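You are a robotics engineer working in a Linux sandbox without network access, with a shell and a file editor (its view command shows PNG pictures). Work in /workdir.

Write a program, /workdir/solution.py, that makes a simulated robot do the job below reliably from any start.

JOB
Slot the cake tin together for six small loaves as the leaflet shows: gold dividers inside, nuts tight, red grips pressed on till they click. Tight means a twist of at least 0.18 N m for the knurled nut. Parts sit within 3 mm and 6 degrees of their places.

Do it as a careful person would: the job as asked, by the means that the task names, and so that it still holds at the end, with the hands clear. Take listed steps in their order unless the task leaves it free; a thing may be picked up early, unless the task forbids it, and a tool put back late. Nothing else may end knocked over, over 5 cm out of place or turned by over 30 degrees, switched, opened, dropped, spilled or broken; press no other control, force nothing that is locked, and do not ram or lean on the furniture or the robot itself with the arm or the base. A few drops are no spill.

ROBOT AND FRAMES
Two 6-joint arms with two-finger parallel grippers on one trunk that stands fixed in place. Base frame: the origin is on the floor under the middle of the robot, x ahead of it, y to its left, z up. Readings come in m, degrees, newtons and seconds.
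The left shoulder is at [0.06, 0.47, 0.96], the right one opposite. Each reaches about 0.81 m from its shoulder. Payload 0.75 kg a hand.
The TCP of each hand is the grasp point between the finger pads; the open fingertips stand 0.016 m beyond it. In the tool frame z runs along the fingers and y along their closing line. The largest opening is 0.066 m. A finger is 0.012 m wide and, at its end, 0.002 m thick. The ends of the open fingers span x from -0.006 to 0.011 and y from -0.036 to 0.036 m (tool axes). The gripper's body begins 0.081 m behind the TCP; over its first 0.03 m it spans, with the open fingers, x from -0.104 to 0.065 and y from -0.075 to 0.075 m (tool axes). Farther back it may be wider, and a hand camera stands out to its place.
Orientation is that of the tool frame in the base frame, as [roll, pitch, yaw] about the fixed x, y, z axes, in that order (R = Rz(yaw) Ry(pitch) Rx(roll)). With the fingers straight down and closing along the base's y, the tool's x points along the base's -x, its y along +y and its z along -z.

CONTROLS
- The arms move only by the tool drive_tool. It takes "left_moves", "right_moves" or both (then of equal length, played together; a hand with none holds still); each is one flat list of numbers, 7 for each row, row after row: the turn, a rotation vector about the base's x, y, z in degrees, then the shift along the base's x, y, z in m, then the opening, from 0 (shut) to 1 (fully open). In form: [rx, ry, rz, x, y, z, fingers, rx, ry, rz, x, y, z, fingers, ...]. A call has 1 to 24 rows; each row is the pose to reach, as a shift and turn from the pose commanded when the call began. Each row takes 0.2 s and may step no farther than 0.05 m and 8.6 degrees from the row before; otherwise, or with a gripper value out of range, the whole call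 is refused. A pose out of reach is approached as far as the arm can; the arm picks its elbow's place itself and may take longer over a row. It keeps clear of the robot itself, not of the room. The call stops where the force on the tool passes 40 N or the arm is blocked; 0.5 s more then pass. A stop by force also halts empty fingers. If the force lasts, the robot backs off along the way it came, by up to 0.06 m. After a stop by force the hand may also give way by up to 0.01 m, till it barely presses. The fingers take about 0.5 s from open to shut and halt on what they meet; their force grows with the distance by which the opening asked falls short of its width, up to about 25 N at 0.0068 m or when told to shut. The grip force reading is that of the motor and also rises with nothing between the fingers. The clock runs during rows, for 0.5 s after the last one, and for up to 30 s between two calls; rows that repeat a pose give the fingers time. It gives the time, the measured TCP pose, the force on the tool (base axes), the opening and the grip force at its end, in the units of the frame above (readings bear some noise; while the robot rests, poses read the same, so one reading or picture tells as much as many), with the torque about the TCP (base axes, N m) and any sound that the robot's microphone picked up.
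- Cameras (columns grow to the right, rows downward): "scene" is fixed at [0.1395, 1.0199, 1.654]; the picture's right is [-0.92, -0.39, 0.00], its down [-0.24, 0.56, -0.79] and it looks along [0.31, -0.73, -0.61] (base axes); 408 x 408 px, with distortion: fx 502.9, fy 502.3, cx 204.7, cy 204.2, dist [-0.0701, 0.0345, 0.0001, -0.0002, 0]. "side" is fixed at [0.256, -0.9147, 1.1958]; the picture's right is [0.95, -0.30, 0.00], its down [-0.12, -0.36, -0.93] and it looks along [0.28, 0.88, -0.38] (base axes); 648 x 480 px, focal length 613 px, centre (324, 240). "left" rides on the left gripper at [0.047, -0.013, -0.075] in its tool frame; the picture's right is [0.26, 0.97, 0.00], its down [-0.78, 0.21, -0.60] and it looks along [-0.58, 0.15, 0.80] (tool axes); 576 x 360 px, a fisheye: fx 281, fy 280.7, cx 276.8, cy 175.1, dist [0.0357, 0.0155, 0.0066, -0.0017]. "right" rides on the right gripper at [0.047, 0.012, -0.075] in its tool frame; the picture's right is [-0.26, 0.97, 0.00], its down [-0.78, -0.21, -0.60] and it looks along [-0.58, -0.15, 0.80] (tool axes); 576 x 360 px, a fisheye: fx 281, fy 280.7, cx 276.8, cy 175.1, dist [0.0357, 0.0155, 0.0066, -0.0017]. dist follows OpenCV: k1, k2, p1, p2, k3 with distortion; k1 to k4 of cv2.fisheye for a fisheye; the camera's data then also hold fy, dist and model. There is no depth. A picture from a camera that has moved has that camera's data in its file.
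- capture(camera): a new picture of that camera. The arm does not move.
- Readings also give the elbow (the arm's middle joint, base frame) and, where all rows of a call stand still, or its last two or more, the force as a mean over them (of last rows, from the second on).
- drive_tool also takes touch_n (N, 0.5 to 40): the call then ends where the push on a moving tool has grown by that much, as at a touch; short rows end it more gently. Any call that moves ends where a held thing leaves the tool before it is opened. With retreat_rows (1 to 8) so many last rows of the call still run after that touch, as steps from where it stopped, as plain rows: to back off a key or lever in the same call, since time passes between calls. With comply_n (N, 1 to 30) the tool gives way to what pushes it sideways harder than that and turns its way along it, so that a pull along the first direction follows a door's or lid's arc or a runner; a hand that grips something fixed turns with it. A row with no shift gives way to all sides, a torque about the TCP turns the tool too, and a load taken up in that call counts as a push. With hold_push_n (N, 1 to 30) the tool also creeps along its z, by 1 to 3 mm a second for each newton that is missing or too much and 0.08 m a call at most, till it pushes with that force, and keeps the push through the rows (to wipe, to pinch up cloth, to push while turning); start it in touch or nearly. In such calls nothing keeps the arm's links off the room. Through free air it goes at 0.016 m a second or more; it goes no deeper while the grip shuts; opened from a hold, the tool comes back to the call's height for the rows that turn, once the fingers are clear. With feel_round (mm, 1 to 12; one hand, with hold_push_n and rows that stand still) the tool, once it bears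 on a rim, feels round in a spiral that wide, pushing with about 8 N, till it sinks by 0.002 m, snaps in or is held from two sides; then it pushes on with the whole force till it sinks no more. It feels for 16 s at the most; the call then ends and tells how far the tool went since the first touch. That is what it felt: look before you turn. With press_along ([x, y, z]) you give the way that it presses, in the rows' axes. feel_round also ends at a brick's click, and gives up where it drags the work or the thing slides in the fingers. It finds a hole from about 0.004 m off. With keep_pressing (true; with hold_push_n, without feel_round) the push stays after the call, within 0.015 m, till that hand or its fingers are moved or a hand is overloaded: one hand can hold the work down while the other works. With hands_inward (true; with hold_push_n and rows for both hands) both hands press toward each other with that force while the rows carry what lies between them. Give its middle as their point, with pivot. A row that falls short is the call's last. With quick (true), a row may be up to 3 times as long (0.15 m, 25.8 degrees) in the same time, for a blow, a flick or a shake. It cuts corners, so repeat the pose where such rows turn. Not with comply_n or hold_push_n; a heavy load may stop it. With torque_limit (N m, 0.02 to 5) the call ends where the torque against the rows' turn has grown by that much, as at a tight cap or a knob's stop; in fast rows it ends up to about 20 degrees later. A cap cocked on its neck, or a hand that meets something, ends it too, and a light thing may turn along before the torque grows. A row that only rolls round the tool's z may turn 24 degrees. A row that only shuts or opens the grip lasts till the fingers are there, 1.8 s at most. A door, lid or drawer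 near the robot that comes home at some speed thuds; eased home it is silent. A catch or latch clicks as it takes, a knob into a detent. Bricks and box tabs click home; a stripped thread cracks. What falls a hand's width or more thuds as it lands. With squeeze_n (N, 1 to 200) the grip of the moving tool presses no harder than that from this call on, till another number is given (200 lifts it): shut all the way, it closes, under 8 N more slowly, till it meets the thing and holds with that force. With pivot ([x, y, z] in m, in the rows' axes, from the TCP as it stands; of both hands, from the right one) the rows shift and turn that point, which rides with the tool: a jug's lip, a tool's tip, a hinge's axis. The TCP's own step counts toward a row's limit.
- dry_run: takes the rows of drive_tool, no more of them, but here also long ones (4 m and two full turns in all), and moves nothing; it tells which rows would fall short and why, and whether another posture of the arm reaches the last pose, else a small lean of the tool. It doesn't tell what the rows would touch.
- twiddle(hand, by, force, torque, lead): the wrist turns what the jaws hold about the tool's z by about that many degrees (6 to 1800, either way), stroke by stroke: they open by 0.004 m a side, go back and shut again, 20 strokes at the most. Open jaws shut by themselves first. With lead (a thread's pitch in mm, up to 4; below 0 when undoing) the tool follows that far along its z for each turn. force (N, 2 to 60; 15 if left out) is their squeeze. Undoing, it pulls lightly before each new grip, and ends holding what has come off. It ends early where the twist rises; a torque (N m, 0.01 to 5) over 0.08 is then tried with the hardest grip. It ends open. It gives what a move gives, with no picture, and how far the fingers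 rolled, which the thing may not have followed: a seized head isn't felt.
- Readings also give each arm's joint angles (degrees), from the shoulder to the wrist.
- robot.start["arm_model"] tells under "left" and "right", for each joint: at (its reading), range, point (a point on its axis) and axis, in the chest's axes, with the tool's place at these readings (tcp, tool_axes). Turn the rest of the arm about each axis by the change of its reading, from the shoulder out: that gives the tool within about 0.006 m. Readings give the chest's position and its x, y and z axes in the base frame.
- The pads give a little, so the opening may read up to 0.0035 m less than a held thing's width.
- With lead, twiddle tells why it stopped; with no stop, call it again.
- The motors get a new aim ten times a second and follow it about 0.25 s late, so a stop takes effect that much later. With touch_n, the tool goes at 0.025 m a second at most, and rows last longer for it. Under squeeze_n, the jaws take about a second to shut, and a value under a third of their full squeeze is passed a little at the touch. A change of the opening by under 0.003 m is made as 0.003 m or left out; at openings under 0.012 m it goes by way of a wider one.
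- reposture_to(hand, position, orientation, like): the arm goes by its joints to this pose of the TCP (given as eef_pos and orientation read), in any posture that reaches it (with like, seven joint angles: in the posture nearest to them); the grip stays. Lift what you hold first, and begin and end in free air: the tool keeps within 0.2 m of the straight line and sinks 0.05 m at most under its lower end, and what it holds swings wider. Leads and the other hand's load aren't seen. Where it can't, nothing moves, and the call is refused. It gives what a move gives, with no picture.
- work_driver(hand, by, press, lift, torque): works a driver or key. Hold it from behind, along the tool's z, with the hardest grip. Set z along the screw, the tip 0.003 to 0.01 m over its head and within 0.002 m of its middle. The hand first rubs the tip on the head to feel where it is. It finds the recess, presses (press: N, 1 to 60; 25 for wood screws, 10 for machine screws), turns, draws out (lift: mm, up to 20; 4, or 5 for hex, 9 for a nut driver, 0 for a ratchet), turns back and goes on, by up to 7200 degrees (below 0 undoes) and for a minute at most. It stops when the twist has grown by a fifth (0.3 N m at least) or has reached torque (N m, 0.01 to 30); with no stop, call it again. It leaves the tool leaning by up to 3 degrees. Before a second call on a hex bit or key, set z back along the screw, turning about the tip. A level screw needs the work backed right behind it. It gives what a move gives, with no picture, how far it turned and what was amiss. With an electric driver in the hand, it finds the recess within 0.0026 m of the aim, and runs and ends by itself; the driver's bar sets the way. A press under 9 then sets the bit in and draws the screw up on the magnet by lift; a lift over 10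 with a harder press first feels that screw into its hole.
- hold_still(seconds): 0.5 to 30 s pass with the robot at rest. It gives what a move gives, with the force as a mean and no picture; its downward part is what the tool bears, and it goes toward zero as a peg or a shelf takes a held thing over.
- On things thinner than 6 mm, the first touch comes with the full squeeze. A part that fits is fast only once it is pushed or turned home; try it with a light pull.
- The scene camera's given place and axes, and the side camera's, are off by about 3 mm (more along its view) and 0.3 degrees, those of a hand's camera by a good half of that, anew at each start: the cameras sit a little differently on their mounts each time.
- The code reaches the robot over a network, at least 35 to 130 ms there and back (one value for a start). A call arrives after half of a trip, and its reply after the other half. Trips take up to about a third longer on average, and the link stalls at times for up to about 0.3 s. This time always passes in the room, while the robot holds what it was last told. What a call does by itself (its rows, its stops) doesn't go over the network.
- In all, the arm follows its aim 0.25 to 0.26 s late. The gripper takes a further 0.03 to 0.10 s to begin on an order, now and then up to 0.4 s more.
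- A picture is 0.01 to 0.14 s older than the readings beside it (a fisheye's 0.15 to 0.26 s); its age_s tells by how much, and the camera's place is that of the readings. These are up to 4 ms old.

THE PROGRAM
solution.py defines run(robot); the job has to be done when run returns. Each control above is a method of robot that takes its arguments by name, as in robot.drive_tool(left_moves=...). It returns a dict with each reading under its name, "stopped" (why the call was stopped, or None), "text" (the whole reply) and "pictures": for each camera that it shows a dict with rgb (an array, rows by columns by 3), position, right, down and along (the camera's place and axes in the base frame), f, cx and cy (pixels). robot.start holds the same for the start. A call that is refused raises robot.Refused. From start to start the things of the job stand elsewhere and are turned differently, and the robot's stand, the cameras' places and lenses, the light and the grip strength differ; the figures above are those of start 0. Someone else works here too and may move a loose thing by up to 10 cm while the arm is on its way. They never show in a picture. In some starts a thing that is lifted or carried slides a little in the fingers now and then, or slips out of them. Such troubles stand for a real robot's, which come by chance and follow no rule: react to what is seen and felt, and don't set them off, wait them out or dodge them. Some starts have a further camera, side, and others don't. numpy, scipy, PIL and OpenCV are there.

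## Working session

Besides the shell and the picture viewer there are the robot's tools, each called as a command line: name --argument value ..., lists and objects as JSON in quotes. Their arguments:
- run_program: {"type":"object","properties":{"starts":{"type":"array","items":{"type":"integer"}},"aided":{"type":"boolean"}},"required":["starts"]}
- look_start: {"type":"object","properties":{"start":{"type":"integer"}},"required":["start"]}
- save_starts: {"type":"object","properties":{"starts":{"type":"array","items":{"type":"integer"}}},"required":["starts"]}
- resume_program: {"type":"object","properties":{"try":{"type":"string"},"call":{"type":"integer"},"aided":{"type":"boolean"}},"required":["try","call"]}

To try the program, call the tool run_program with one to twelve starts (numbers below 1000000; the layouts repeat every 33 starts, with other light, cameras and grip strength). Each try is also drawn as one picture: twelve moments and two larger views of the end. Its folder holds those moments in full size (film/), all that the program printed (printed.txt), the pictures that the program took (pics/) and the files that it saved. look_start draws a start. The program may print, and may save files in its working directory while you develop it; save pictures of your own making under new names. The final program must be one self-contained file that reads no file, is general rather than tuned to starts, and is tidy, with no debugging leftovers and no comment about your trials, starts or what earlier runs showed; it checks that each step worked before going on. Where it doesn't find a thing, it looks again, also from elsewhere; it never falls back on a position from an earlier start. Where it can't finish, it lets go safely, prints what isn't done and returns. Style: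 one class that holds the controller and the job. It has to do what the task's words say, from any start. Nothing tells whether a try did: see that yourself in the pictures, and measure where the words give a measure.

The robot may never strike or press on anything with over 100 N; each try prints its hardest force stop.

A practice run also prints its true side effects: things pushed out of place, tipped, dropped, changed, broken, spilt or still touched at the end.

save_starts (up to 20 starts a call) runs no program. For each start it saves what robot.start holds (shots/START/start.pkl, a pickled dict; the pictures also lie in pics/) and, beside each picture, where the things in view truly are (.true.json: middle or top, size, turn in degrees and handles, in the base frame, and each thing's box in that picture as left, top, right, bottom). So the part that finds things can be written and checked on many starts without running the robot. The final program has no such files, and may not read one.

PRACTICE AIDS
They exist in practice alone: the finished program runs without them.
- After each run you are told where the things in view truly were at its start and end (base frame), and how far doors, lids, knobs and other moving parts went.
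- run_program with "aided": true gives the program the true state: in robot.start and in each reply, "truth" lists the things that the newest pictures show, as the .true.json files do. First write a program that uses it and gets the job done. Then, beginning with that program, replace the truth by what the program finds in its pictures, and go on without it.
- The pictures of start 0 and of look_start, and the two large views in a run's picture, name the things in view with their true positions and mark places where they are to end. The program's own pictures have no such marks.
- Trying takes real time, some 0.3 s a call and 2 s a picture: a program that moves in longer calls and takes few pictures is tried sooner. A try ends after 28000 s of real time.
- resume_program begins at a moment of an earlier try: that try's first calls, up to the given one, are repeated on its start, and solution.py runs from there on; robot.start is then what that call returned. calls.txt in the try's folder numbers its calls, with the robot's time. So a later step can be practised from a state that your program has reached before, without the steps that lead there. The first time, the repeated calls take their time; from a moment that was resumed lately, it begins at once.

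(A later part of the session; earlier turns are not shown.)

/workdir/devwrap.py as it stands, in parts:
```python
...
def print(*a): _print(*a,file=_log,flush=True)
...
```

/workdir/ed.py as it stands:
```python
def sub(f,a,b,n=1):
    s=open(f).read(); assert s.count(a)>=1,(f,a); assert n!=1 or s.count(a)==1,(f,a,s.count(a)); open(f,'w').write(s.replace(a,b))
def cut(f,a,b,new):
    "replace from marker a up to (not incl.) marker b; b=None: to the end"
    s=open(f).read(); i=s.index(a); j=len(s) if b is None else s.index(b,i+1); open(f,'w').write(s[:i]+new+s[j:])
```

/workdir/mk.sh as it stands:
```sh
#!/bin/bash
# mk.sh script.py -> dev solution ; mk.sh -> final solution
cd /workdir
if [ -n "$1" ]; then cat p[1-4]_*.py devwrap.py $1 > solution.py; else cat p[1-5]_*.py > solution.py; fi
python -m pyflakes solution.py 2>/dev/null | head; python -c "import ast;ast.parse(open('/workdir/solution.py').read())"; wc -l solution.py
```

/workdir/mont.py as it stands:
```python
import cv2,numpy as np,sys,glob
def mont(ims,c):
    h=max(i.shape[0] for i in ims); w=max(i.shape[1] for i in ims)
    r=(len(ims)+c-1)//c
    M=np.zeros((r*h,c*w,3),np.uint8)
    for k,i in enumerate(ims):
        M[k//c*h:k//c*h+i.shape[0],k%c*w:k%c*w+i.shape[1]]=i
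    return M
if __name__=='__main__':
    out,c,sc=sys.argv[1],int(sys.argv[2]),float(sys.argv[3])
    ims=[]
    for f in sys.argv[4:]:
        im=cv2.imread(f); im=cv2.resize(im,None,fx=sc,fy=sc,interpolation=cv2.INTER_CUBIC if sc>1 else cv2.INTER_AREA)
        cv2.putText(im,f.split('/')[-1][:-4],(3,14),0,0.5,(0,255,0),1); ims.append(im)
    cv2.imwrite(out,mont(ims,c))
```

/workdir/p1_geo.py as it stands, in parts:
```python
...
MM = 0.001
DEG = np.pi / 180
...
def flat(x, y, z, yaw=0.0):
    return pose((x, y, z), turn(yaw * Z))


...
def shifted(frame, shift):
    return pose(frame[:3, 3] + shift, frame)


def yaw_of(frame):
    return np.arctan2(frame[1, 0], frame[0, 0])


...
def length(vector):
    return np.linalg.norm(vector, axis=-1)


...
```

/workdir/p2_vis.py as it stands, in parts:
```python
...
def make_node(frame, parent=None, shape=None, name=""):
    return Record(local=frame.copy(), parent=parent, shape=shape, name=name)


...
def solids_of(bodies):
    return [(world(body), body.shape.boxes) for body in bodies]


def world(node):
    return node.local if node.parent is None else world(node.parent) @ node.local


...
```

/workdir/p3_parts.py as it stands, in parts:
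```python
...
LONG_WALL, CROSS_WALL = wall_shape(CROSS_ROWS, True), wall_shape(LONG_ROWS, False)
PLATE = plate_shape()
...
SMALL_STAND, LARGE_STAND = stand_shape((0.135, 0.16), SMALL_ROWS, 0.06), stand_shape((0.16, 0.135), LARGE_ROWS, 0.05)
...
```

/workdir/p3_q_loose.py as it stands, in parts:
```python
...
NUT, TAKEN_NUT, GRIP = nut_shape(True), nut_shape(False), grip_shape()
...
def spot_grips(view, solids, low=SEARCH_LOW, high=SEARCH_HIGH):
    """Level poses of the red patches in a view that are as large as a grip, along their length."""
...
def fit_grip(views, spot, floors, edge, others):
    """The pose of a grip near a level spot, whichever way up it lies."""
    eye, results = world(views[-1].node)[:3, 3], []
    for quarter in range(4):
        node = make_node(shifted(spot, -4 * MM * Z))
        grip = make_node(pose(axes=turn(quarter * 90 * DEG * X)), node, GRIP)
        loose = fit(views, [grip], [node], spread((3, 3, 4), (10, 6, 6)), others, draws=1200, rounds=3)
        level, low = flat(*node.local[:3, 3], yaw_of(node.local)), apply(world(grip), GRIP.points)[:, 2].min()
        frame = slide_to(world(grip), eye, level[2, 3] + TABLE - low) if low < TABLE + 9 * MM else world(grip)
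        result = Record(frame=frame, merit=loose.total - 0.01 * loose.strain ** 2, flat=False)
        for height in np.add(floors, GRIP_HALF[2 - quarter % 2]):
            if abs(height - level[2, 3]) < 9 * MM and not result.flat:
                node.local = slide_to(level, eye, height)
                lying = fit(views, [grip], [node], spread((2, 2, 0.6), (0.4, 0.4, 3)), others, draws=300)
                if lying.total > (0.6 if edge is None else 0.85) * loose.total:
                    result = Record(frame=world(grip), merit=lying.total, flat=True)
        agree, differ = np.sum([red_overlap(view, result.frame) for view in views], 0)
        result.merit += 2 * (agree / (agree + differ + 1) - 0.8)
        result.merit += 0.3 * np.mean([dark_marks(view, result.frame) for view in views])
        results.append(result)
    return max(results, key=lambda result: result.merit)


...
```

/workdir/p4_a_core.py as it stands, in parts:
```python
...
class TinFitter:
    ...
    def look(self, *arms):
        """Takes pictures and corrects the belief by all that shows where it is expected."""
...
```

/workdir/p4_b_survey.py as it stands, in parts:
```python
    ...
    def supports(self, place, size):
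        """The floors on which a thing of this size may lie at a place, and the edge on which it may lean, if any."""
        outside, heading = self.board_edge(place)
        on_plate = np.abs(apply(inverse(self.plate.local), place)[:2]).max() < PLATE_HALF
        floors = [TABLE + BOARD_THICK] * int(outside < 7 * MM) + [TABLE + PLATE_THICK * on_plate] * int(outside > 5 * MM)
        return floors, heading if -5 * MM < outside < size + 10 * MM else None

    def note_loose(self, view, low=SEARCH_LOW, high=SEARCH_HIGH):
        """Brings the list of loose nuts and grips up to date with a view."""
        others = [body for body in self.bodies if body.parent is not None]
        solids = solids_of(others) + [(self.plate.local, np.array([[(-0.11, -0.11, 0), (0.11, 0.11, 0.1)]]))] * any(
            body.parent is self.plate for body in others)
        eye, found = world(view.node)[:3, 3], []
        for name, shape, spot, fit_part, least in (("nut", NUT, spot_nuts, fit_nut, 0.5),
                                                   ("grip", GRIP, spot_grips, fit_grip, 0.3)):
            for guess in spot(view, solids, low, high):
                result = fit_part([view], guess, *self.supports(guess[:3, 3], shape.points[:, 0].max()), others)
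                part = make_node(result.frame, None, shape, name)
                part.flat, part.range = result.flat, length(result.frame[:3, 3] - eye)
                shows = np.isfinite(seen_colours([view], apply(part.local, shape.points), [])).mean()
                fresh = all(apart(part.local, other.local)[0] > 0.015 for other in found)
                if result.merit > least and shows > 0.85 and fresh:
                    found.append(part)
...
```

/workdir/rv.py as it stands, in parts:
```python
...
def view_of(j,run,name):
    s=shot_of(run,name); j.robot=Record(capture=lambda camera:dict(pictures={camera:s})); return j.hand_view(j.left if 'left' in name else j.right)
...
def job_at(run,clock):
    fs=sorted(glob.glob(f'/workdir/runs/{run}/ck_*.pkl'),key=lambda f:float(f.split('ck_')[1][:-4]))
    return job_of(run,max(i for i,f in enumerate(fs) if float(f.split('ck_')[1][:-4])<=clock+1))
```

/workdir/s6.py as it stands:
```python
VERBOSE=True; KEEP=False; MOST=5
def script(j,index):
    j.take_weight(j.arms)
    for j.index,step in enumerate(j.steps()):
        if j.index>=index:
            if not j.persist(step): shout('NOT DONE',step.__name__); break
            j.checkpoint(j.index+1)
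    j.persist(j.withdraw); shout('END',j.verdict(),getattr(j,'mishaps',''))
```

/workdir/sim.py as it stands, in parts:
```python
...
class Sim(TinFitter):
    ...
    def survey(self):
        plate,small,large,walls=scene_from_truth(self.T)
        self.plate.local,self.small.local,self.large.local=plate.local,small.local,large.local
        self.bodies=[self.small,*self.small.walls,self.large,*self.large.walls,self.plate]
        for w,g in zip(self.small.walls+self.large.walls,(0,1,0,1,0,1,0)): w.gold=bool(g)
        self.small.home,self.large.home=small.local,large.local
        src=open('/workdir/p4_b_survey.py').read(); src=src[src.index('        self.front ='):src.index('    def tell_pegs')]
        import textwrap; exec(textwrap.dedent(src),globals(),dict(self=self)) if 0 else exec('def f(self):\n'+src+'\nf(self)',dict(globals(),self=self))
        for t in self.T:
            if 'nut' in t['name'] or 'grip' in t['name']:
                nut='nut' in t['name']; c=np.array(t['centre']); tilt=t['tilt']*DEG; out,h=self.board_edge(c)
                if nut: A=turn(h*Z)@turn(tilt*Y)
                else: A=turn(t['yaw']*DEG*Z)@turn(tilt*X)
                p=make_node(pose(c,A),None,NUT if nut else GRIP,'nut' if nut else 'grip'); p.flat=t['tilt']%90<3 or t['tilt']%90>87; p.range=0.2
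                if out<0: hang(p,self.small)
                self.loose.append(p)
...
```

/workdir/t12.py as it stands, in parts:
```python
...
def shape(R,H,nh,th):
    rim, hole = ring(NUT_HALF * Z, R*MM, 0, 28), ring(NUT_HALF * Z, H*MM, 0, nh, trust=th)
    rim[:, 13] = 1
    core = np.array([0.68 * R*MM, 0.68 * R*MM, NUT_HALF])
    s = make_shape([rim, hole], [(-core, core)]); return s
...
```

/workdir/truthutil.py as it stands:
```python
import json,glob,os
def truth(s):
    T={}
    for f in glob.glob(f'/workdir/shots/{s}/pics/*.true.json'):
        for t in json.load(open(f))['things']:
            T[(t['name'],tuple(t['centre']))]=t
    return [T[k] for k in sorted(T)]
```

View /workdir/v/a.png

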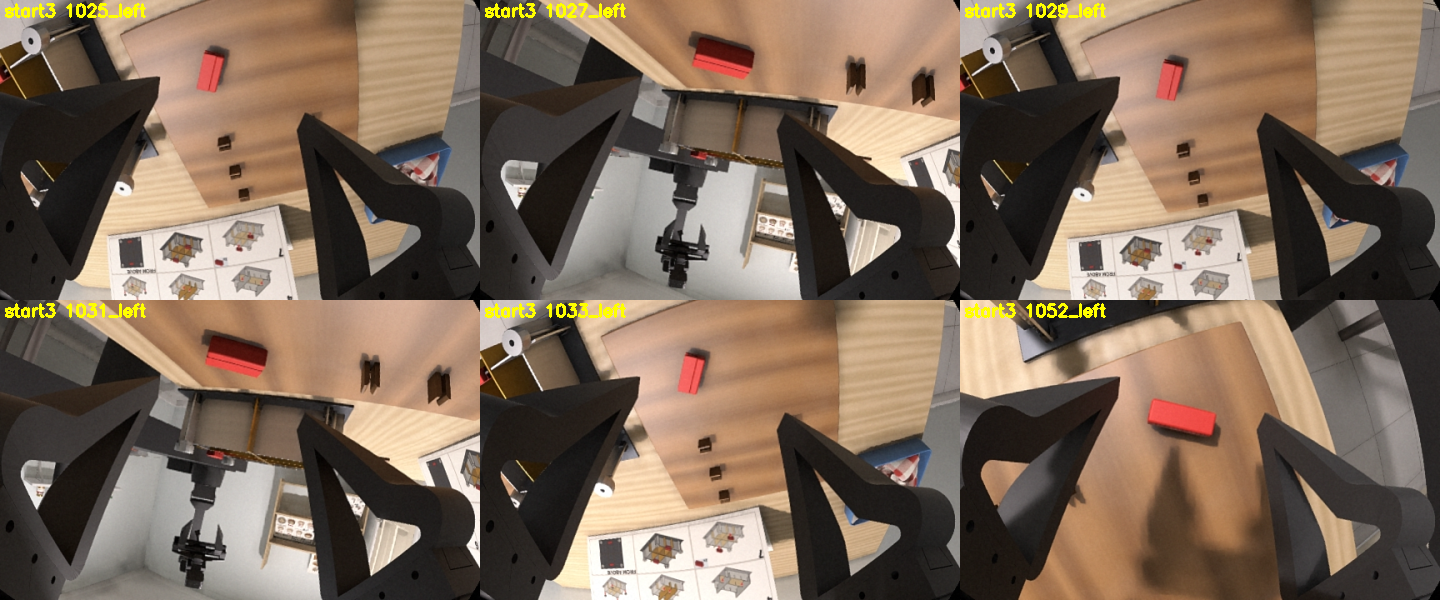

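```bash
cd /workdir; cat > t15.py <<'EOF'
from rv import *
j=job_at('043_start3',1424); run='044_start3'
for n in j.bodies+j.loose: n.shape=next(k for k in (PLATE,LONG_WALL,CROSS_WALL,SMALL_STAND,LARGE_STAND,NUT,TAKEN_NUT,GRIP) if k.lines.shape==n.shape.lines.shape and k.boxes.shape==n.shape.boxes.shape)
j.left.gap=0.066
place=np.array([0.4185,0.244,0.756]); j.loose=[]
for name in ('1023_left','1025_left','1027_left','1029_left','1031_left','1033_left'):
    v=view_of(j,run,name); j.views=lambda *a,**k:[v]; r=j.look(j.left)
    print(name,'look %.2f n%d'%(r.total,r.count.sum()),'cam',world(v.node)[:3,3],'down %.0f'%(np.degrees(np.arctan2((world(v.node)[:3,3]-place)[2],length((world(v.node)[:3,3]-place)[:2])))))
    others=[b for b in j.bodies if b.parent is not None]
    for g in spot_grips(v,solids_of(others),place[:2]-0.045,place[:2]+0.045):
        for q in (0,90):
            t=time.time(); res=fit_grip([v],g@flat(0,0,0,q*DEG),*j.supports(g[:3,3],0.022),others)
            print('   guess',g[:2,3],'%.0f'%(yaw_of(g)/DEG+q),'->',res.frame[:3,3],'yaw %.0f'%(yaw_of(res.frame)/DEG),res.frame[:3,2].round(1),'merit %.2f'%res.merit,res.flat,'%.1fs'%(time.time()-t))
EOF
python t15.py
```

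```text
1023_left look 0.68 n373 cam [0.4898 0.3913 0.8444] down 28
   guess [0.4195 0.2427] 60 -> [0.4169 0.2391 0.7527] yaw 59 [-0.9  0.5 -0. ] merit 0.06 False 0.6s
   guess [0.4195 0.2427] 150 -> [0.4186 0.2432 0.7554] yaw 149 [ 0.5  0.9 -0. ] merit 1.36 True 0.6s
1025_left look 0.73 n289 cam [0.3412 0.2925 1.0158] down 71
   guess [0.42   0.2444] 148 -> [0.4192 0.2444 0.756 ] yaw 149 [ 0.5  0.9 -0. ] merit 1.35 True 0.6s
   guess [0.42   0.2444] 238 -> [0.4096 0.2434 0.756 ] yaw -123 [ 0.8 -0.5  0. ] merit -0.48 True 0.6s
1027_left look 0.65 n365 cam [0.4862 0.3961 0.843 ] down 28
   guess [0.42   0.2425] 59 -> [0.4226 0.2364 0.7529] yaw 55 [-0.8  0.6  0. ] merit 0.18 False 0.7s
   guess [0.42   0.2425] 149 -> [0.4187 0.2432 0.7553] yaw 149 [ 0.5  0.9 -0. ] merit 1.35 True 0.5s
1029_left look 0.76 n291 cam [0.3336 0.2964 1.0148] down 69
   guess [0.4204 0.2442] 148 -> [0.4194 0.2443 0.756 ] yaw 149 [ 0.5  0.9 -0. ] merit 1.36 True 0.5s
   guess [0.4204 0.2442] 238 -> [0.4153 0.2478 0.753 ] yaw -122 [ 0.2 -0.1  1. ] merit -0.49 False 0.6s
1031_left look 0.68 n370 cam [0.4913 0.3932 0.8436] down 28
   guess [0.4201 0.2424] 58 -> [0.4186 0.2379 0.7526] yaw 60 [-0.9  0.5 -0. ] merit 0.06 False 0.5s
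   guess [0.4201 0.2424] 148 -> [0.4189 0.2432 0.7554] yaw 149 [ 0.5  0.9 -0. ] merit 1.35 True 0.6s
1033_left look 0.73 n298 cam [0.3394 0.2923 1.015 ] down 70
   guess [0.4205 0.2444] 149 -> [0.4135 0.248  0.756 ] yaw 149 [ 0.5  0.9 -0. ] merit 0.73 True 0.6s
   guess [0.4205 0.2444] 239 -> [0.4116 0.2434 0.7545] yaw -121 [ 0.2 -0.2  1. ] merit -0.46 False 0.6s
```

```bash
cd /workdir; cat > e3.py <<'EOF'
from ed import *
sub('p3_q_loose.py','''    for quarter in range(4):
        node = make_node(shifted(spot, -4 * MM * Z))
''','''    for along, yaw, quarter in product((0, 3 * MM, -3 * MM), (0, 90 * DEG), range(4)):
        if quarter == 0 and any(result.merit > 1.15 for result in results):
            break
        node = make_node(spot @ flat(along, 0, -4 * MM, yaw))
''')
EOF
python e3.py; sed -i 's/for q in (0,90)/for q in (0,)/' t15.py; python t15.py; grep -l "fit_grip" t*.py; sed -n 1,60p t11.py | head -5
```

```text
1023_left look 0.68 n373 cam [0.4898 0.3913 0.8444] down 28
   guess [0.4195 0.2427] 60 -> [0.4186 0.2432 0.7554] yaw 149 [ 0.5  0.9 -0. ] merit 1.36 True 1.3s
1025_left look 0.73 n289 cam [0.3412 0.2925 1.0158] down 71
   guess [0.42   0.2444] 148 -> [0.4192 0.2444 0.756 ] yaw 149 [ 0.5  0.9 -0. ] merit 1.35 True 0.5s
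1027_left look 0.65 n365 cam [0.4862 0.3961 0.843 ] down 28
   guess [0.42   0.2425] 59 -> [0.4187 0.2432 0.7553] yaw 149 [ 0.5  0.9 -0. ] merit 1.35 True 1.2s
1029_left look 0.76 n291 cam [0.3336 0.2964 1.0148] down 69
   guess [0.4204 0.2442] 148 -> [0.4194 0.2443 0.756 ] yaw 149 [ 0.5  0.9 -0. ] merit 1.36 True 0.6s
1031_left look 0.68 n370 cam [0.4913 0.3932 0.8436] down 28
   guess [0.4201 0.2424] 58 -> [0.4189 0.2432 0.7554] yaw 149 [ 0.5  0.9 -0. ] merit 1.35 True 1.1s
1033_left look 0.73 n298 cam [0.3394 0.2923 1.015 ] down 70
   guess [0.4205 0.2444] 149 -> [0.4195 0.2443 0.756 ] yaw 149 [ 0.5  0.9 -0. ] merit 1.35 True 2.9s
t15.py
t9.py
exec(open('rv.py').read())
j=job_of('015_start0')
for a in j.arms: a.bias=np.zeros(6)
j.left.gap=0.0241; j.right.gap=0.066
def nut_shape2(tr=0.6):
```

```bash
cd /workdir; python - <<'EOF'
from ed import *
sub('p4_b_survey.py','spot_grips, fit_grip, 0.3)','spot_grips, fit_grip, 0.4)')
EOF
./mk.sh s6.py
```

```text
2773 solution.py
```

run_program --starts '[55,41,52,61,35,38,42,49,64,37]' --aided true

```text
start 55: the program ran to its end; ended at 1997 s after 1205 calls; force stops 0; side effects: tin nut3 on the floor; picture: runs/045_start55/film.png
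truly, at the start (base frame, m): tin floor plate middle [0.568, -0.126, 0.782], turned -89.0 degrees; side wall middle [0.565, 0.18, 0.783], turned -90.0 degrees; side wall middle [0.675, 0.18, 0.783], turned -90.0 degrees; middle divider middle [0.62, 0.18, 0.783], turned -90.0 degrees; end wall middle [0.54, -0.326, 0.783], turned 4.0 degrees; end wall middle [0.548, -0.446, 0.783], turned 4.0 degrees; cross divider middle [0.544, -0.386, 0.783], turned 4.0 degrees; cross divider middle [0.552, -0.506, 0.783], turned 4.0 degrees; knurled nut middle [0.412, 0.343, 0.747], turned -62.0 degrees; knurled nut middle [0.428, 0.249, 0.755], turned -130.0 degrees; knurled nut middle [0.425, 0.147, 0.755], turned -90.0 degrees; knurled nut middle [0.447, 0.035, 0.752], turned 18.0 degrees; tin grip middle [0.51, 0.296, 0.756], turned 53.0 degrees; tin grip middle [0.513, 0.146, 0.756], turned 25.0 degrees; small wall stand middle [0.545, 0.18, 0.754], turned -90.0 degrees; large wall stand middle [0.546, -0.416, 0.754], turned -86.0 degrees
truly, at the end (base frame, m): tin floor plate middle [0.402, -0.133, 0.782], turned 148.0 degrees; side wall middle [0.45, -0.056, 0.779], turned 148.0 degrees; side wall middle [0.354, -0.209, 0.779], turned 148.0 degrees; middle divider middle [0.402, -0.133, 0.779], turned 148.0 degrees; end wall middle [0.326, -0.085, 0.779], turned -122.0 degrees; end wall middle [0.479, -0.18, 0.779], turned -122.0 degrees; cross divider middle [0.377, -0.116, 0.779], turned -122.0 degrees; cross divider middle [0.428, -0.149, 0.779], turned -122.0 degrees; knurled nut middle [0.266, -0.164, 0.821], turned 104.0 degrees; knurled nut middle [0.538, -0.101, 0.821], turned 177.0 degrees; knurled nut middle [0.433, -0.268, 0.821], turned 165.0 degrees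; knurled nut middle [0.385, -0.171, 0.012], turned 110.0 degrees; tin grip middle [0.477, 0.297, 0.756], turned 53.0 degrees; tin grip middle [0.479, 0.147, 0.756], turned 25.0 degrees; large wall stand middle [0.548, -0.438, 0.754], turned -86.0 degrees; small wall stand middle [0.511, 0.181, 0.754], turned -90.0 degrees
CRASH 1996s KeyboardInterrupt() script:2771/persist:2688/persist:2556/logged:2687/tb:2692

start 41: the program ran to its end; ended at 1830 s after 1137 calls; force stops 0; side effects: none; picture: runs/045_start41/film.png
truly, at the start (base frame, m): tin floor plate middle [0.596, -0.021, 0.782], turned -94.0 degrees; side wall middle [0.615, 0.28, 0.783], turned -90.0 degrees; side wall middle [0.725, 0.28, 0.783], turned -90.0 degrees; middle divider middle [0.67, 0.28, 0.783], turned -90.0 degrees; end wall middle [0.608, -0.221, 0.783], turned 1.0 degrees; end wall middle [0.61, -0.341, 0.783], turned 1.0 degrees; cross divider middle [0.609, -0.281, 0.783], turned 1.0 degrees; cross divider middle [0.611, -0.401, 0.783], turned 1.0 degrees; knurled nut middle [0.424, 0.398, 0.752], turned 73.0 degrees; knurled nut middle [0.612, 0.436, 0.747], turned 4.0 degrees; knurled nut middle [0.489, 0.237, 0.755], turned -73.0 degrees; knurled nut middle [0.431, 0.18, 0.754], turned 2.0 degrees; tin grip middle [0.508, 0.337, 0.756], turned 36.0 degrees; tin grip middle [0.543, 0.225, 0.759], turned -90.0 degrees; small wall stand middle [0.595, 0.28, 0.754], turned -90.0 degrees
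truly, at the end (base frame, m): tin floor plate middle [0.501, 0.02, 0.782], turned 90.0 degrees; side wall middle [0.59, 0.02, 0.779], turned 90.0 degrees; side wall middle [0.41, 0.021, 0.779], turned 90.0 degrees; middle divider middle [0.501, 0.02, 0.779], turned 90.0 degrees; end wall middle [0.501, 0.111, 0.779], turned 180.0 degrees; end wall middle [0.5, -0.07, 0.779], turned 179.0 degrees; cross divider middle [0.501, 0.05, 0.779], turned 180.0 degrees; cross divider middle [0.5, -0.009, 0.779], turned 180.0 degrees; knurled nut middle [0.629, 0.123, 0.752], turned -90.0 degrees; knurled nut middle [0.6, 0.118, 0.821], turned 72.0 degrees; knurled nut middle [0.402, -0.077, 0.821], turned 134.0 degrees; knurled nut middle [0.599, -0.079, 0.821], turned -83.0 degrees; tin grip middle [0.482, 0.357, 0.756], turned 33.0 degrees; tin grip middle [0.511, 0.244, 0.759], turned -93.0 degrees; small wall stand middle [0.566, 0.296, 0.754], turned -93.0 degrees; large wall stand middle [0.611, -0.342, 0.754], turned -88.0 degrees
CRASH 1830s KeyboardInterrupt() script:2771/persist:2688/persist:2556/logged:2687/tb:2692

start 52: the program ran to its end; ended at 1726 s after 1239 calls; force stops 0; side effects: none; picture: runs/045_start52/film.png
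truly, at the start (base frame, m): tin floor plate middle [0.577, -0.008, 0.782], turned -95.0 degrees; side wall middle [0.615, 0.28, 0.783], turned -90.0 degrees; side wall middle [0.725, 0.28, 0.783], turned -90.0 degrees; middle divider middle [0.67, 0.28, 0.783], turned -90.0 degrees; end wall middle [0.571, -0.23, 0.783], turned 11.0 degrees; end wall middle [0.593, -0.348, 0.783], turned 11.0 degrees; cross divider middle [0.582, -0.289, 0.783], turned 11.0 degrees; cross divider middle [0.604, -0.407, 0.783], turned 11.0 degrees; knurled nut middle [0.533, 0.488, 0.747], turned 63.0 degrees; knurled nut middle [0.565, 0.329, 0.755], turned -70.0 degrees; knurled nut middle [0.475, 0.247, 0.755], turned -90.0 degrees; knurled nut middle [0.427, 0.189, 0.752], turned 109.0 degrees; tin grip middle [0.575, 0.397, 0.756], turned -84.0 degrees; tin grip middle [0.55, 0.234, 0.756], turned -139.0 degrees; small wall stand middle [0.595, 0.28, 0.754], turned -90.0 degrees
truly, at the end (base frame, m): tin floor plate middle [0.453, -0.028, 0.782], turned 117.0 degrees; side wall middle [0.534, 0.013, 0.779], turned 117.0 degrees; side wall middle [0.374, -0.069, 0.779], turned 117.0 degrees; middle divider middle [0.454, -0.028, 0.779], turned 117.0 degrees; end wall middle [0.412, 0.052, 0.779], turned -153.0 degrees; end wall middle [0.495, -0.108, 0.779], turned -153.0 degrees; cross divider middle [0.44, -0.001, 0.779], turned -153.0 degrees; cross divider middle [0.468, -0.055, 0.779], turned -153.0 degrees; knurled nut middle [0.321, 0.014, 0.821], turned 143.0 degrees; knurled nut middle [0.586, -0.07, 0.821], turned -117.0 degrees; knurled nut middle [0.496, 0.105, 0.821], turned -79.0 degrees; knurled nut middle [0.411, -0.161, 0.821], turned -33.0 degrees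; tin grip middle [0.534, 0.013, 0.812], turned 117.0 degrees; tin grip middle [0.374, -0.069, 0.812], turned -62.0 degrees; large wall stand middle [0.588, -0.321, 0.754], turned -79.0 degrees; small wall stand middle [0.565, 0.28, 0.754], turned -90.0 degrees
END wall 1.1 1.0 0.9 0.2 0.8 1.4 0.9 | nut 1.0 0.4 1.6 1.0 | grip 1.4 1.3 | tilt 0 | s 33 | l 2 ["279:a wall doesn't go down into its pl"]

start 61: the program ran to its end; ended at 1455 s after 1018 calls; force stops 0; side effects: none; picture: runs/045_start61/film.png
truly, at the start (base frame, m): tin floor plate middle [0.611, -0.026, 0.782], turned -86.0 degrees; side wall middle [0.615, 0.28, 0.783], turned -90.0 degrees; side wall middle [0.725, 0.28, 0.783], turned -90.0 degrees; middle divider middle [0.67, 0.28, 0.783], turned -90.0 degrees; end wall middle [0.585, -0.233, 0.783], turned 7.0 degrees; end wall middle [0.599, -0.352, 0.783], turned 7.0 degrees; cross divider middle [0.592, -0.292, 0.783], turned 7.0 degrees; cross divider middle [0.606, -0.412, 0.783], turned 7.0 degrees; knurled nut middle [0.563, 0.386, 0.755], turned 114.0 degrees; knurled nut middle [0.565, 0.313, 0.755], turned 9.0 degrees; knurled nut middle [0.453, 0.214, 0.755], turned 0.0 degrees; knurled nut middle [0.473, 0.151, 0.755], turned -115.0 degrees; tin grip middle [0.456, 0.483, 0.748], turned 71.0 degrees; tin grip middle [0.567, 0.244, 0.756], turned 66.0 degrees; small wall stand middle [0.595, 0.28, 0.754], turned -90.0 degrees; large wall stand middle [0.595, -0.322, 0.754], turned -83.0 degrees
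truly, at the end (base frame, m): tin floor plate middle [0.517, -0.034, 0.782], turned 146.0 degrees; side wall middle [0.566, 0.041, 0.779], turned 146.0 degrees; side wall middle [0.467, -0.109, 0.779], turned 146.0 degrees; middle divider middle [0.516, -0.034, 0.779], turned 146.0 degrees; end wall middle [0.441, 0.015, 0.779], turned -123.0 degrees; end wall middle [0.591, -0.084, 0.779], turned -124.0 degrees; cross divider middle [0.491, -0.018, 0.779], turned -124.0 degrees; cross divider middle [0.541, -0.051, 0.779], turned -124.0 degrees; knurled nut middle [0.653, -0.006, 0.821], turned 67.0 degrees; knurled nut middle [0.544, -0.171, 0.821], turned -75.0 degrees; knurled nut middle [0.489, 0.103, 0.821], turned 13.0 degrees; knurled nut middle [0.38, -0.062, 0.821], turned -10.0 degrees; tin grip middle [0.566, 0.041, 0.812], turned 146.0 degrees; tin grip middle [0.467, -0.109, 0.812], turned 147.0 degrees; small wall stand middle [0.558, 0.281, 0.754], turned -91.0 degrees; large wall stand middle [0.597, -0.335, 0.754], turned -82.0 degrees
END wall 0.2 1.0 0.9 1.4 1.2 1.1 0.9 | nut 1.4 0.6 0.6 0.7 | grip 0.9 1.3 | tilt 0 | s 38 | l 12

start 35: the program ran to its end; ended at 1704 s after 1218 calls; force stops 0; side effects: none; picture: runs/045_start35/film.png
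truly, at the start (base frame, m): tin floor plate middle [0.555, -0.012, 0.782], turned -93.0 degrees; side wall middle [0.565, 0.28, 0.783], turned -90.0 degrees; side wall middle [0.675, 0.28, 0.783], turned -90.0 degrees; middle divider middle [0.62, 0.28, 0.783], turned -90.0 degrees; end wall middle [0.524, -0.221, 0.783], turned 3.0 degrees; end wall middle [0.531, -0.34, 0.783], turned 3.0 degrees; cross divider middle [0.527, -0.281, 0.783], turned 3.0 degrees; cross divider middle [0.534, -0.4, 0.783], turned 3.0 degrees; knurled nut middle [0.456, 0.477, 0.747], turned 128.0 degrees; knurled nut middle [0.376, 0.494, 0.747], turned 118.0 degrees; knurled nut middle [0.532, 0.247, 0.755], turned -105.0 degrees; knurled nut middle [0.432, 0.162, 0.755], turned 76.0 degrees; tin grip middle [0.477, 0.385, 0.756], turned -32.0 degrees; tin grip middle [0.443, 0.223, 0.756], turned -112.0 degrees; small wall stand middle [0.545, 0.28, 0.754], turned -90.0 degrees; large wall stand middle [0.529, -0.31, 0.754], turned -87.0 degrees
truly, at the end (base frame, m): tin floor plate middle [0.426, 0.009, 0.782], turned 104.0 degrees; side wall middle [0.514, 0.031, 0.779], turned 104.0 degrees; side wall middle [0.339, -0.012, 0.779], turned 104.0 degrees; middle divider middle [0.426, 0.009, 0.779], turned 104.0 degrees; end wall middle [0.404, 0.097, 0.779], turned -166.0 degrees; end wall middle [0.448, -0.078, 0.779], turned -166.0 degrees; cross divider middle [0.419, 0.039, 0.779], turned -166.0 degrees; cross divider middle [0.434, -0.019, 0.779], turned -166.0 degrees; knurled nut middle [0.545, -0.062, 0.821], turned 11.0 degrees; knurled nut middle [0.497, 0.129, 0.821], turned 89.0 degrees; knurled nut middle [0.354, -0.11, 0.821], turned 130.0 degrees;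 knurled nut middle [0.306, 0.081, 0.821], turned -139.0 degrees; tin grip middle [0.514, 0.031, 0.812], turned -76.0 degrees; tin grip middle [0.339, -0.012, 0.812], turned -76.0 degrees; large wall stand middle [0.531, -0.341, 0.754], turned -85.0 degrees; small wall stand middle [0.516, 0.304, 0.754], turned -93.0 degrees
END wall 0.6 0.2 0.8 0.8 0.9 1.4 0.7 | nut 1.7 1.6 0.7 1.0 | grip 1.1 1.2 | tilt 0 | s 39 | l 30 ["601:a nut doesn't go on to its stud"]

start 38: the program ran to its end; ended at 1543 s after 1085 calls; force stops 0; side effects: none; picture: runs/045_start38/film.png
truly, at the start (base frame, m): tin floor plate middle [0.566, -0.005, 0.782], turned -85.0 degrees; side wall middle [0.565, 0.28, 0.783], turned -90.0 degrees; side wall middle [0.675, 0.28, 0.783], turned -90.0 degrees; middle divider middle [0.62, 0.28, 0.783], turned -90.0 degrees; end wall middle [0.555, -0.236, 0.783], turned -8.0 degrees; end wall middle [0.539, -0.354, 0.783], turned -8.0 degrees; cross divider middle [0.547, -0.295, 0.783], turned -8.0 degrees; cross divider middle [0.531, -0.414, 0.783], turned -8.0 degrees; knurled nut middle [0.369, 0.281, 0.747], turned 112.0 degrees; knurled nut middle [0.533, 0.386, 0.755], turned 76.0 degrees; knurled nut middle [0.425, 0.247, 0.755], turned -90.0 degrees; knurled nut middle [0.41, 0.202, 0.755], turned 31.0 degrees; tin grip middle [0.433, 0.289, 0.756], turned -2.0 degrees; tin grip middle [0.479, 0.235, 0.756], turned -70.0 degrees; large wall stand middle [0.543, -0.325, 0.754], turned -98.0 degrees; small wall stand middle [0.545, 0.28, 0.754], turned -90.0 degrees
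truly, at the end (base frame, m): tin floor plate middle [0.428, 0.007, 0.782], turned 100.0 degrees; side wall middle [0.517, 0.023, 0.779], turned 100.0 degrees; side wall middle [0.339, -0.009, 0.779], turned 100.0 degrees; middle divider middle [0.428, 0.007, 0.779], turned 100.0 degrees; end wall middle [0.412, 0.096, 0.779], turned -170.0 degrees; end wall middle [0.444, -0.082, 0.779], turned -170.0 degrees; cross divider middle [0.423, 0.036, 0.779], turned -170.0 degrees; cross divider middle [0.433, -0.023, 0.779], turned -170.0 degrees; knurled nut middle [0.314, 0.087, 0.821], turned 173.0 degrees; knurled nut middle [0.349, -0.107, 0.821], turned -105.0 degrees; knurled nut middle [0.507, 0.122, 0.821], turned -41.0 degrees; knurled nut middle [0.543, -0.072, 0.821], turned -43.0 degrees; tin grip middle [0.517, 0.023, 0.812], turned -81.0 degrees; tin grip middle [0.339, -0.009, 0.812], turned 100.0 degrees; large wall stand middle [0.538, -0.363, 0.754], turned -96.0 degrees; small wall stand middle [0.514, 0.298, 0.754], turned -91.0 degrees
END wall 0.8 0.2 0.8 0.8 0.6 0.5 0.8 | nut 1.9 1.9 0.9 1.8 | grip 1.2 1.2 | tilt 0 | s 36 | l 39 ['532:the nut has slipped out of the fin']

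start 42: the program ran to its end; ended at 1590 s after 1059 calls; force stops 0; side effects: none; picture: runs/045_start42/film.png
truly, at the start (base frame, m): tin floor plate middle [0.442, -0.07, 0.782], turned 83.0 degrees; side wall middle [0.515, 0.23, 0.783], turned -90.0 degrees; side wall middle [0.625, 0.23, 0.783], turned -90.0 degrees; middle divider middle [0.57, 0.23, 0.783], turned -90.0 degrees; end wall middle [0.486, -0.276, 0.783], turned 1.0 degrees; end wall middle [0.489, -0.396, 0.783], turned 1.0 degrees; cross divider middle [0.487, -0.336, 0.783], turned 1.0 degrees; cross divider middle [0.49, -0.455, 0.783], turned 1.0 degrees; knurled nut middle [0.341, 0.329, 0.755], turned -114.0 degrees; knurled nut middle [0.457, 0.346, 0.755], turned 55.0 degrees; knurled nut middle [0.353, 0.168, 0.755], turned -33.0 degrees; knurled nut middle [0.395, 0.089, 0.753], turned 1.0 degrees; tin grip middle [0.393, 0.427, 0.748], turned -81.0 degrees; tin grip middle [0.443, 0.175, 0.759], turned -90.0 degrees; small wall stand middle [0.495, 0.23, 0.754], turned -90.0 degrees; checked tea towel middle [0.707, 0.474, 0.762], its own corners [[0.624, 0.546, 0.745], [0.624, 0.413, 0.745], [0.78, 0.406, 0.78], [0.75, 0.546, 0.746]], 21% lying open
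truly, at the end (base frame, m): tin floor plate middle [0.397, -0.024, 0.782], turned -78.0 degrees; side wall middle [0.485, -0.008, 0.779], turned 102.0 degrees; side wall middle [0.309, -0.044, 0.779], turned 102.0 degrees; middle divider middle [0.397, -0.026, 0.779], turned 102.0 degrees; end wall middle [0.378, 0.063, 0.779], turned -168.0 degrees; end wall middle [0.416, -0.114, 0.779], turned -168.0 degrees; cross divider middle [0.391, 0.004, 0.779], turned -168.0 degrees; cross divider middle [0.403, -0.055, 0.779], turned -168.0 degrees; knurled nut middle [0.28, 0.052, 0.821], turned -35.0 degrees; knurled nut middle [0.514, -0.101, 0.821], turned -30.0 degrees; knurled nut middle [0.473, 0.092, 0.821], turned 29.0 degrees; knurled nut middle [0.321, -0.141, 0.821], turned -26.0 degrees; tin grip middle [0.485, -0.008, 0.812], turned -78.0 degrees; tin grip middle [0.309, -0.044, 0.812], turned -79.0 degrees; large wall stand middle [0.489, -0.395, 0.754], turned -88.0 degrees; small wall stand middle [0.502, 0.259, 0.754], turned -94.0 degrees
END wall 1.6 2.0 2.4 1.3 1.4 1.7 2.0 | nut 0.5 1.4 0.7 0.7 | grip 1.8 2.6 | tilt 1 | s 32 | l 29 ["1035:can't get hold of a nut on its stu"]

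start 49: the program ran to its end; ended at 714 s after 535 calls; force stops 0; side effects: tin end0 is still touched; picture: runs/045_start49/film.png
truly, at the start (base frame, m): tin floor plate middle [0.544, 0.035, 0.782], turned -97.0 degrees; side wall middle [0.565, 0.33, 0.783], turned -90.0 degrees; side wall middle [0.675, 0.33, 0.783], turned -90.0 degrees; middle divider middle [0.62, 0.33, 0.783], turned -90.0 degrees; end wall middle [0.549, -0.175, 0.783], turned -2.0 degrees; end wall middle [0.545, -0.295, 0.783], turned -2.0 degrees; cross divider middle [0.547, -0.235, 0.783], turned -2.0 degrees; cross divider middle [0.543, -0.355, 0.783], turned -2.0 degrees; knurled nut middle [0.511, 0.353, 0.755], turned -176.0 degrees; knurled nut middle [0.41, 0.513, 0.747], turned 116.0 degrees; knurled nut middle [0.425, 0.297, 0.755], turned -90.0 degrees; knurled nut middle [0.38, 0.237, 0.754], turned 138.0 degrees; tin grip middle [0.366, 0.382, 0.748], turned -111.0 degrees; tin grip middle [0.493, 0.275, 0.759], turned -90.0 degrees; small wall stand middle [0.545, 0.33, 0.754], turned -90.0 degrees; large wall stand middle [0.546, -0.265, 0.754], turned -92.0 degrees
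truly, at the end (base frame, m): tin floor plate middle [0.398, 0.019, 0.782], turned -47.0 degrees; side wall middle [0.331, -0.041, 0.779], turned -46.0 degrees; side wall middle [0.463, 0.077, 0.779], turned -47.0 degrees; middle divider middle [0.413, 0.035, 0.754], turned -45.0 degrees; end wall middle [0.454, -0.052, 0.879], turned 38.0 degrees; end wall middle [0.543, -0.335, 0.783], turned 0.0 degrees; cross divider middle [0.545, -0.273, 0.783], turned 0.0 degrees; cross divider middle [0.545, -0.393, 0.783], turned 0.0 degrees; knurled nut middle [0.472, 0.355, 0.755], turned -176.0 degrees; knurled nut middle [0.41, 0.513, 0.747], turned 116.0 degrees; knurled nut middle [0.386, 0.298, 0.755], turned -90.0 degrees; knurled nut middle [0.427, 0.405, 0.755], turned 135.0 degrees; tin grip middle [0.375, 0.435, 0.756], turned 174.0 degrees; tin grip middle [0.454, 0.276, 0.759], turned -89.0 degrees; large wall stand middle [0.545, -0.303, 0.754], turned -90.0 degrees; small wall stand middle [0.506, 0.332, 0.754], turned -90.0 degrees
CRASH 714s KeyboardInterrupt() script:2771/persist:2688/persist:2556/logged:2687/tb:2692

start 64: the program ran to its end; ended at 2285 s after 1093 calls; force stops 1, the hardest at 55 N; side effects: none; picture: runs/045_start64/film.png
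truly, at the start (base frame, m): tin floor plate middle [0.382, -0.068, 0.782], turned 172.0 degrees; side wall middle [0.465, 0.23, 0.783], turned -90.0 degrees; side wall middle [0.575, 0.23, 0.783], turned -90.0 degrees; middle divider middle [0.52, 0.23, 0.783], turned -90.0 degrees; end wall middle [0.435, -0.269, 0.783], turned 0.0 degrees; end wall middle [0.435, -0.389, 0.783], turned 0.0 degrees; cross divider middle [0.435, -0.329, 0.783], turned 0.0 degrees; cross divider middle [0.435, -0.449, 0.783], turned 0.0 degrees; knurled nut middle [0.302, 0.342, 0.755], turned -117.0 degrees; knurled nut middle [0.324, 0.444, 0.747], turned 153.0 degrees; knurled nut middle [0.325, 0.197, 0.755], turned -90.0 degrees; knurled nut middle [0.276, 0.124, 0.752], turned 3.0 degrees; tin grip middle [0.455, 0.386, 0.752], turned -35.0 degrees; tin grip middle [0.381, 0.195, 0.756], turned -35.0 degrees; small wall stand middle [0.445, 0.23, 0.754], turned -90.0 degrees; large wall stand middle [0.435, -0.359, 0.754], turned -90.0 degrees
truly, at the end (base frame, m): tin floor plate middle [0.394, -0.078, 0.782], turned -51.0 degrees; side wall middle [0.464, -0.022, 0.779], turned 129.0 degrees; side wall middle [0.324, -0.135, 0.779], turned 129.0 degrees; middle divider middle [0.394, -0.078, 0.779], turned 129.0 degrees; end wall middle [0.338, -0.009, 0.779], turned -141.0 degrees; end wall middle [0.451, -0.149, 0.779], turned -141.0 degrees; cross divider middle [0.375, -0.056, 0.779], turned -141.0 degrees; cross divider middle [0.412, -0.102, 0.779], turned -141.0 degrees; knurled nut middle [0.409, 0.06, 0.821], turned -137.0 degrees; knurled nut middle [0.533, -0.093, 0.821], turned 123.0 degrees; knurled nut middle [0.379, -0.217, 0.821], turned 130.0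 degrees; knurled nut middle [0.314, 0.329, 0.76], turned -15.0 degrees; tin grip middle [0.455, 0.386, 0.752], turned -34.0 degrees; tin grip middle [0.381, 0.195, 0.756], turned -35.0 degrees; large wall stand middle [0.435, -0.392, 0.754], turned -89.0 degrees; small wall stand middle [0.445, 0.23, 0.754], turned -90.0 degrees
CRASH 2285s KeyboardInterrupt() script:2771/persist:2688/persist:2556/logged:2687/tb:2692

start 37: the program ran to its end; ended at 1799 s after 1284 calls; force stops 0; side effects: none; picture: runs/045_start37/film.png
truly, at the start (base frame, m): tin floor plate middle [0.375, 0.034, 0.782], turned 91.0 degrees; side wall middle [0.465, 0.33, 0.783], turned -90.0 degrees; side wall middle [0.575, 0.33, 0.783], turned -90.0 degrees; middle divider middle [0.52, 0.33, 0.783], turned -90.0 degrees; end wall middle [0.458, -0.177, 0.783], turned -1.0 degrees; end wall middle [0.456, -0.297, 0.783], turned -1.0 degrees; cross divider middle [0.457, -0.237, 0.783], turned -1.0 degrees; cross divider middle [0.455, -0.357, 0.783], turned -1.0 degrees; knurled nut middle [0.279, 0.471, 0.752], turned 124.0 degrees; knurled nut middle [0.395, 0.489, 0.747], turned 69.0 degrees; knurled nut middle [0.325, 0.297, 0.755], turned -90.0 degrees; knurled nut middle [0.325, 0.231, 0.755], turned -90.0 degrees; tin grip middle [0.422, 0.394, 0.756], turned -117.0 degrees; tin grip middle [0.388, 0.263, 0.756], turned -105.0 degrees; small wall stand middle [0.445, 0.33, 0.754], turned -90.0 degrees; large wall stand middle [0.456, -0.267, 0.754], turned -91.0 degrees
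truly, at the end (base frame, m): tin floor plate middle [0.388, 0.029, 0.782], turned -12.0 degrees; side wall middle [0.405, 0.117, 0.779], turned 168.0 degrees; side wall middle [0.37, -0.06, 0.779], turned 168.0 degrees; middle divider middle [0.388, 0.029, 0.779], turned 168.0 degrees; end wall middle [0.299, 0.047, 0.779], turned -101.0 degrees; end wall middle [0.476, 0.011, 0.779], turned -101.0 degrees; cross divider middle [0.358, 0.035, 0.779], turned -101.0 degrees; cross divider middle [0.417, 0.023, 0.779], turned -101.0 degrees; knurled nut middle [0.271, -0.047, 0.821], turned 141.0 degrees; knurled nut middle [0.311, 0.146, 0.821], turned 54.0 degrees; knurled nut middle [0.504, 0.105, 0.821], turned 179.0 degrees; knurled nut middle [0.464, -0.088, 0.821], turned -159.0 degrees; tin grip middle [0.37, -0.06, 0.812], turned -11.0 degrees; tin grip middle [0.405, 0.118, 0.812], turned -11.0 degrees; small wall stand middle [0.444, 0.33, 0.754], turned -90.0 degrees; large wall stand middle [0.455, -0.302, 0.754], turned -90.0 degrees
END wall 1.0 0.2 1.3 1.0 0.7 0.4 0.4 | nut 1.4 0.4 0.8 0.8 | grip 1.3 1.8 | tilt 0 | s 3 | l 34 ["716:a nut doesn't go on to its stud", "826:a nut doesn't go on to its stud", "1712:can't see the grip in the hand"]
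```

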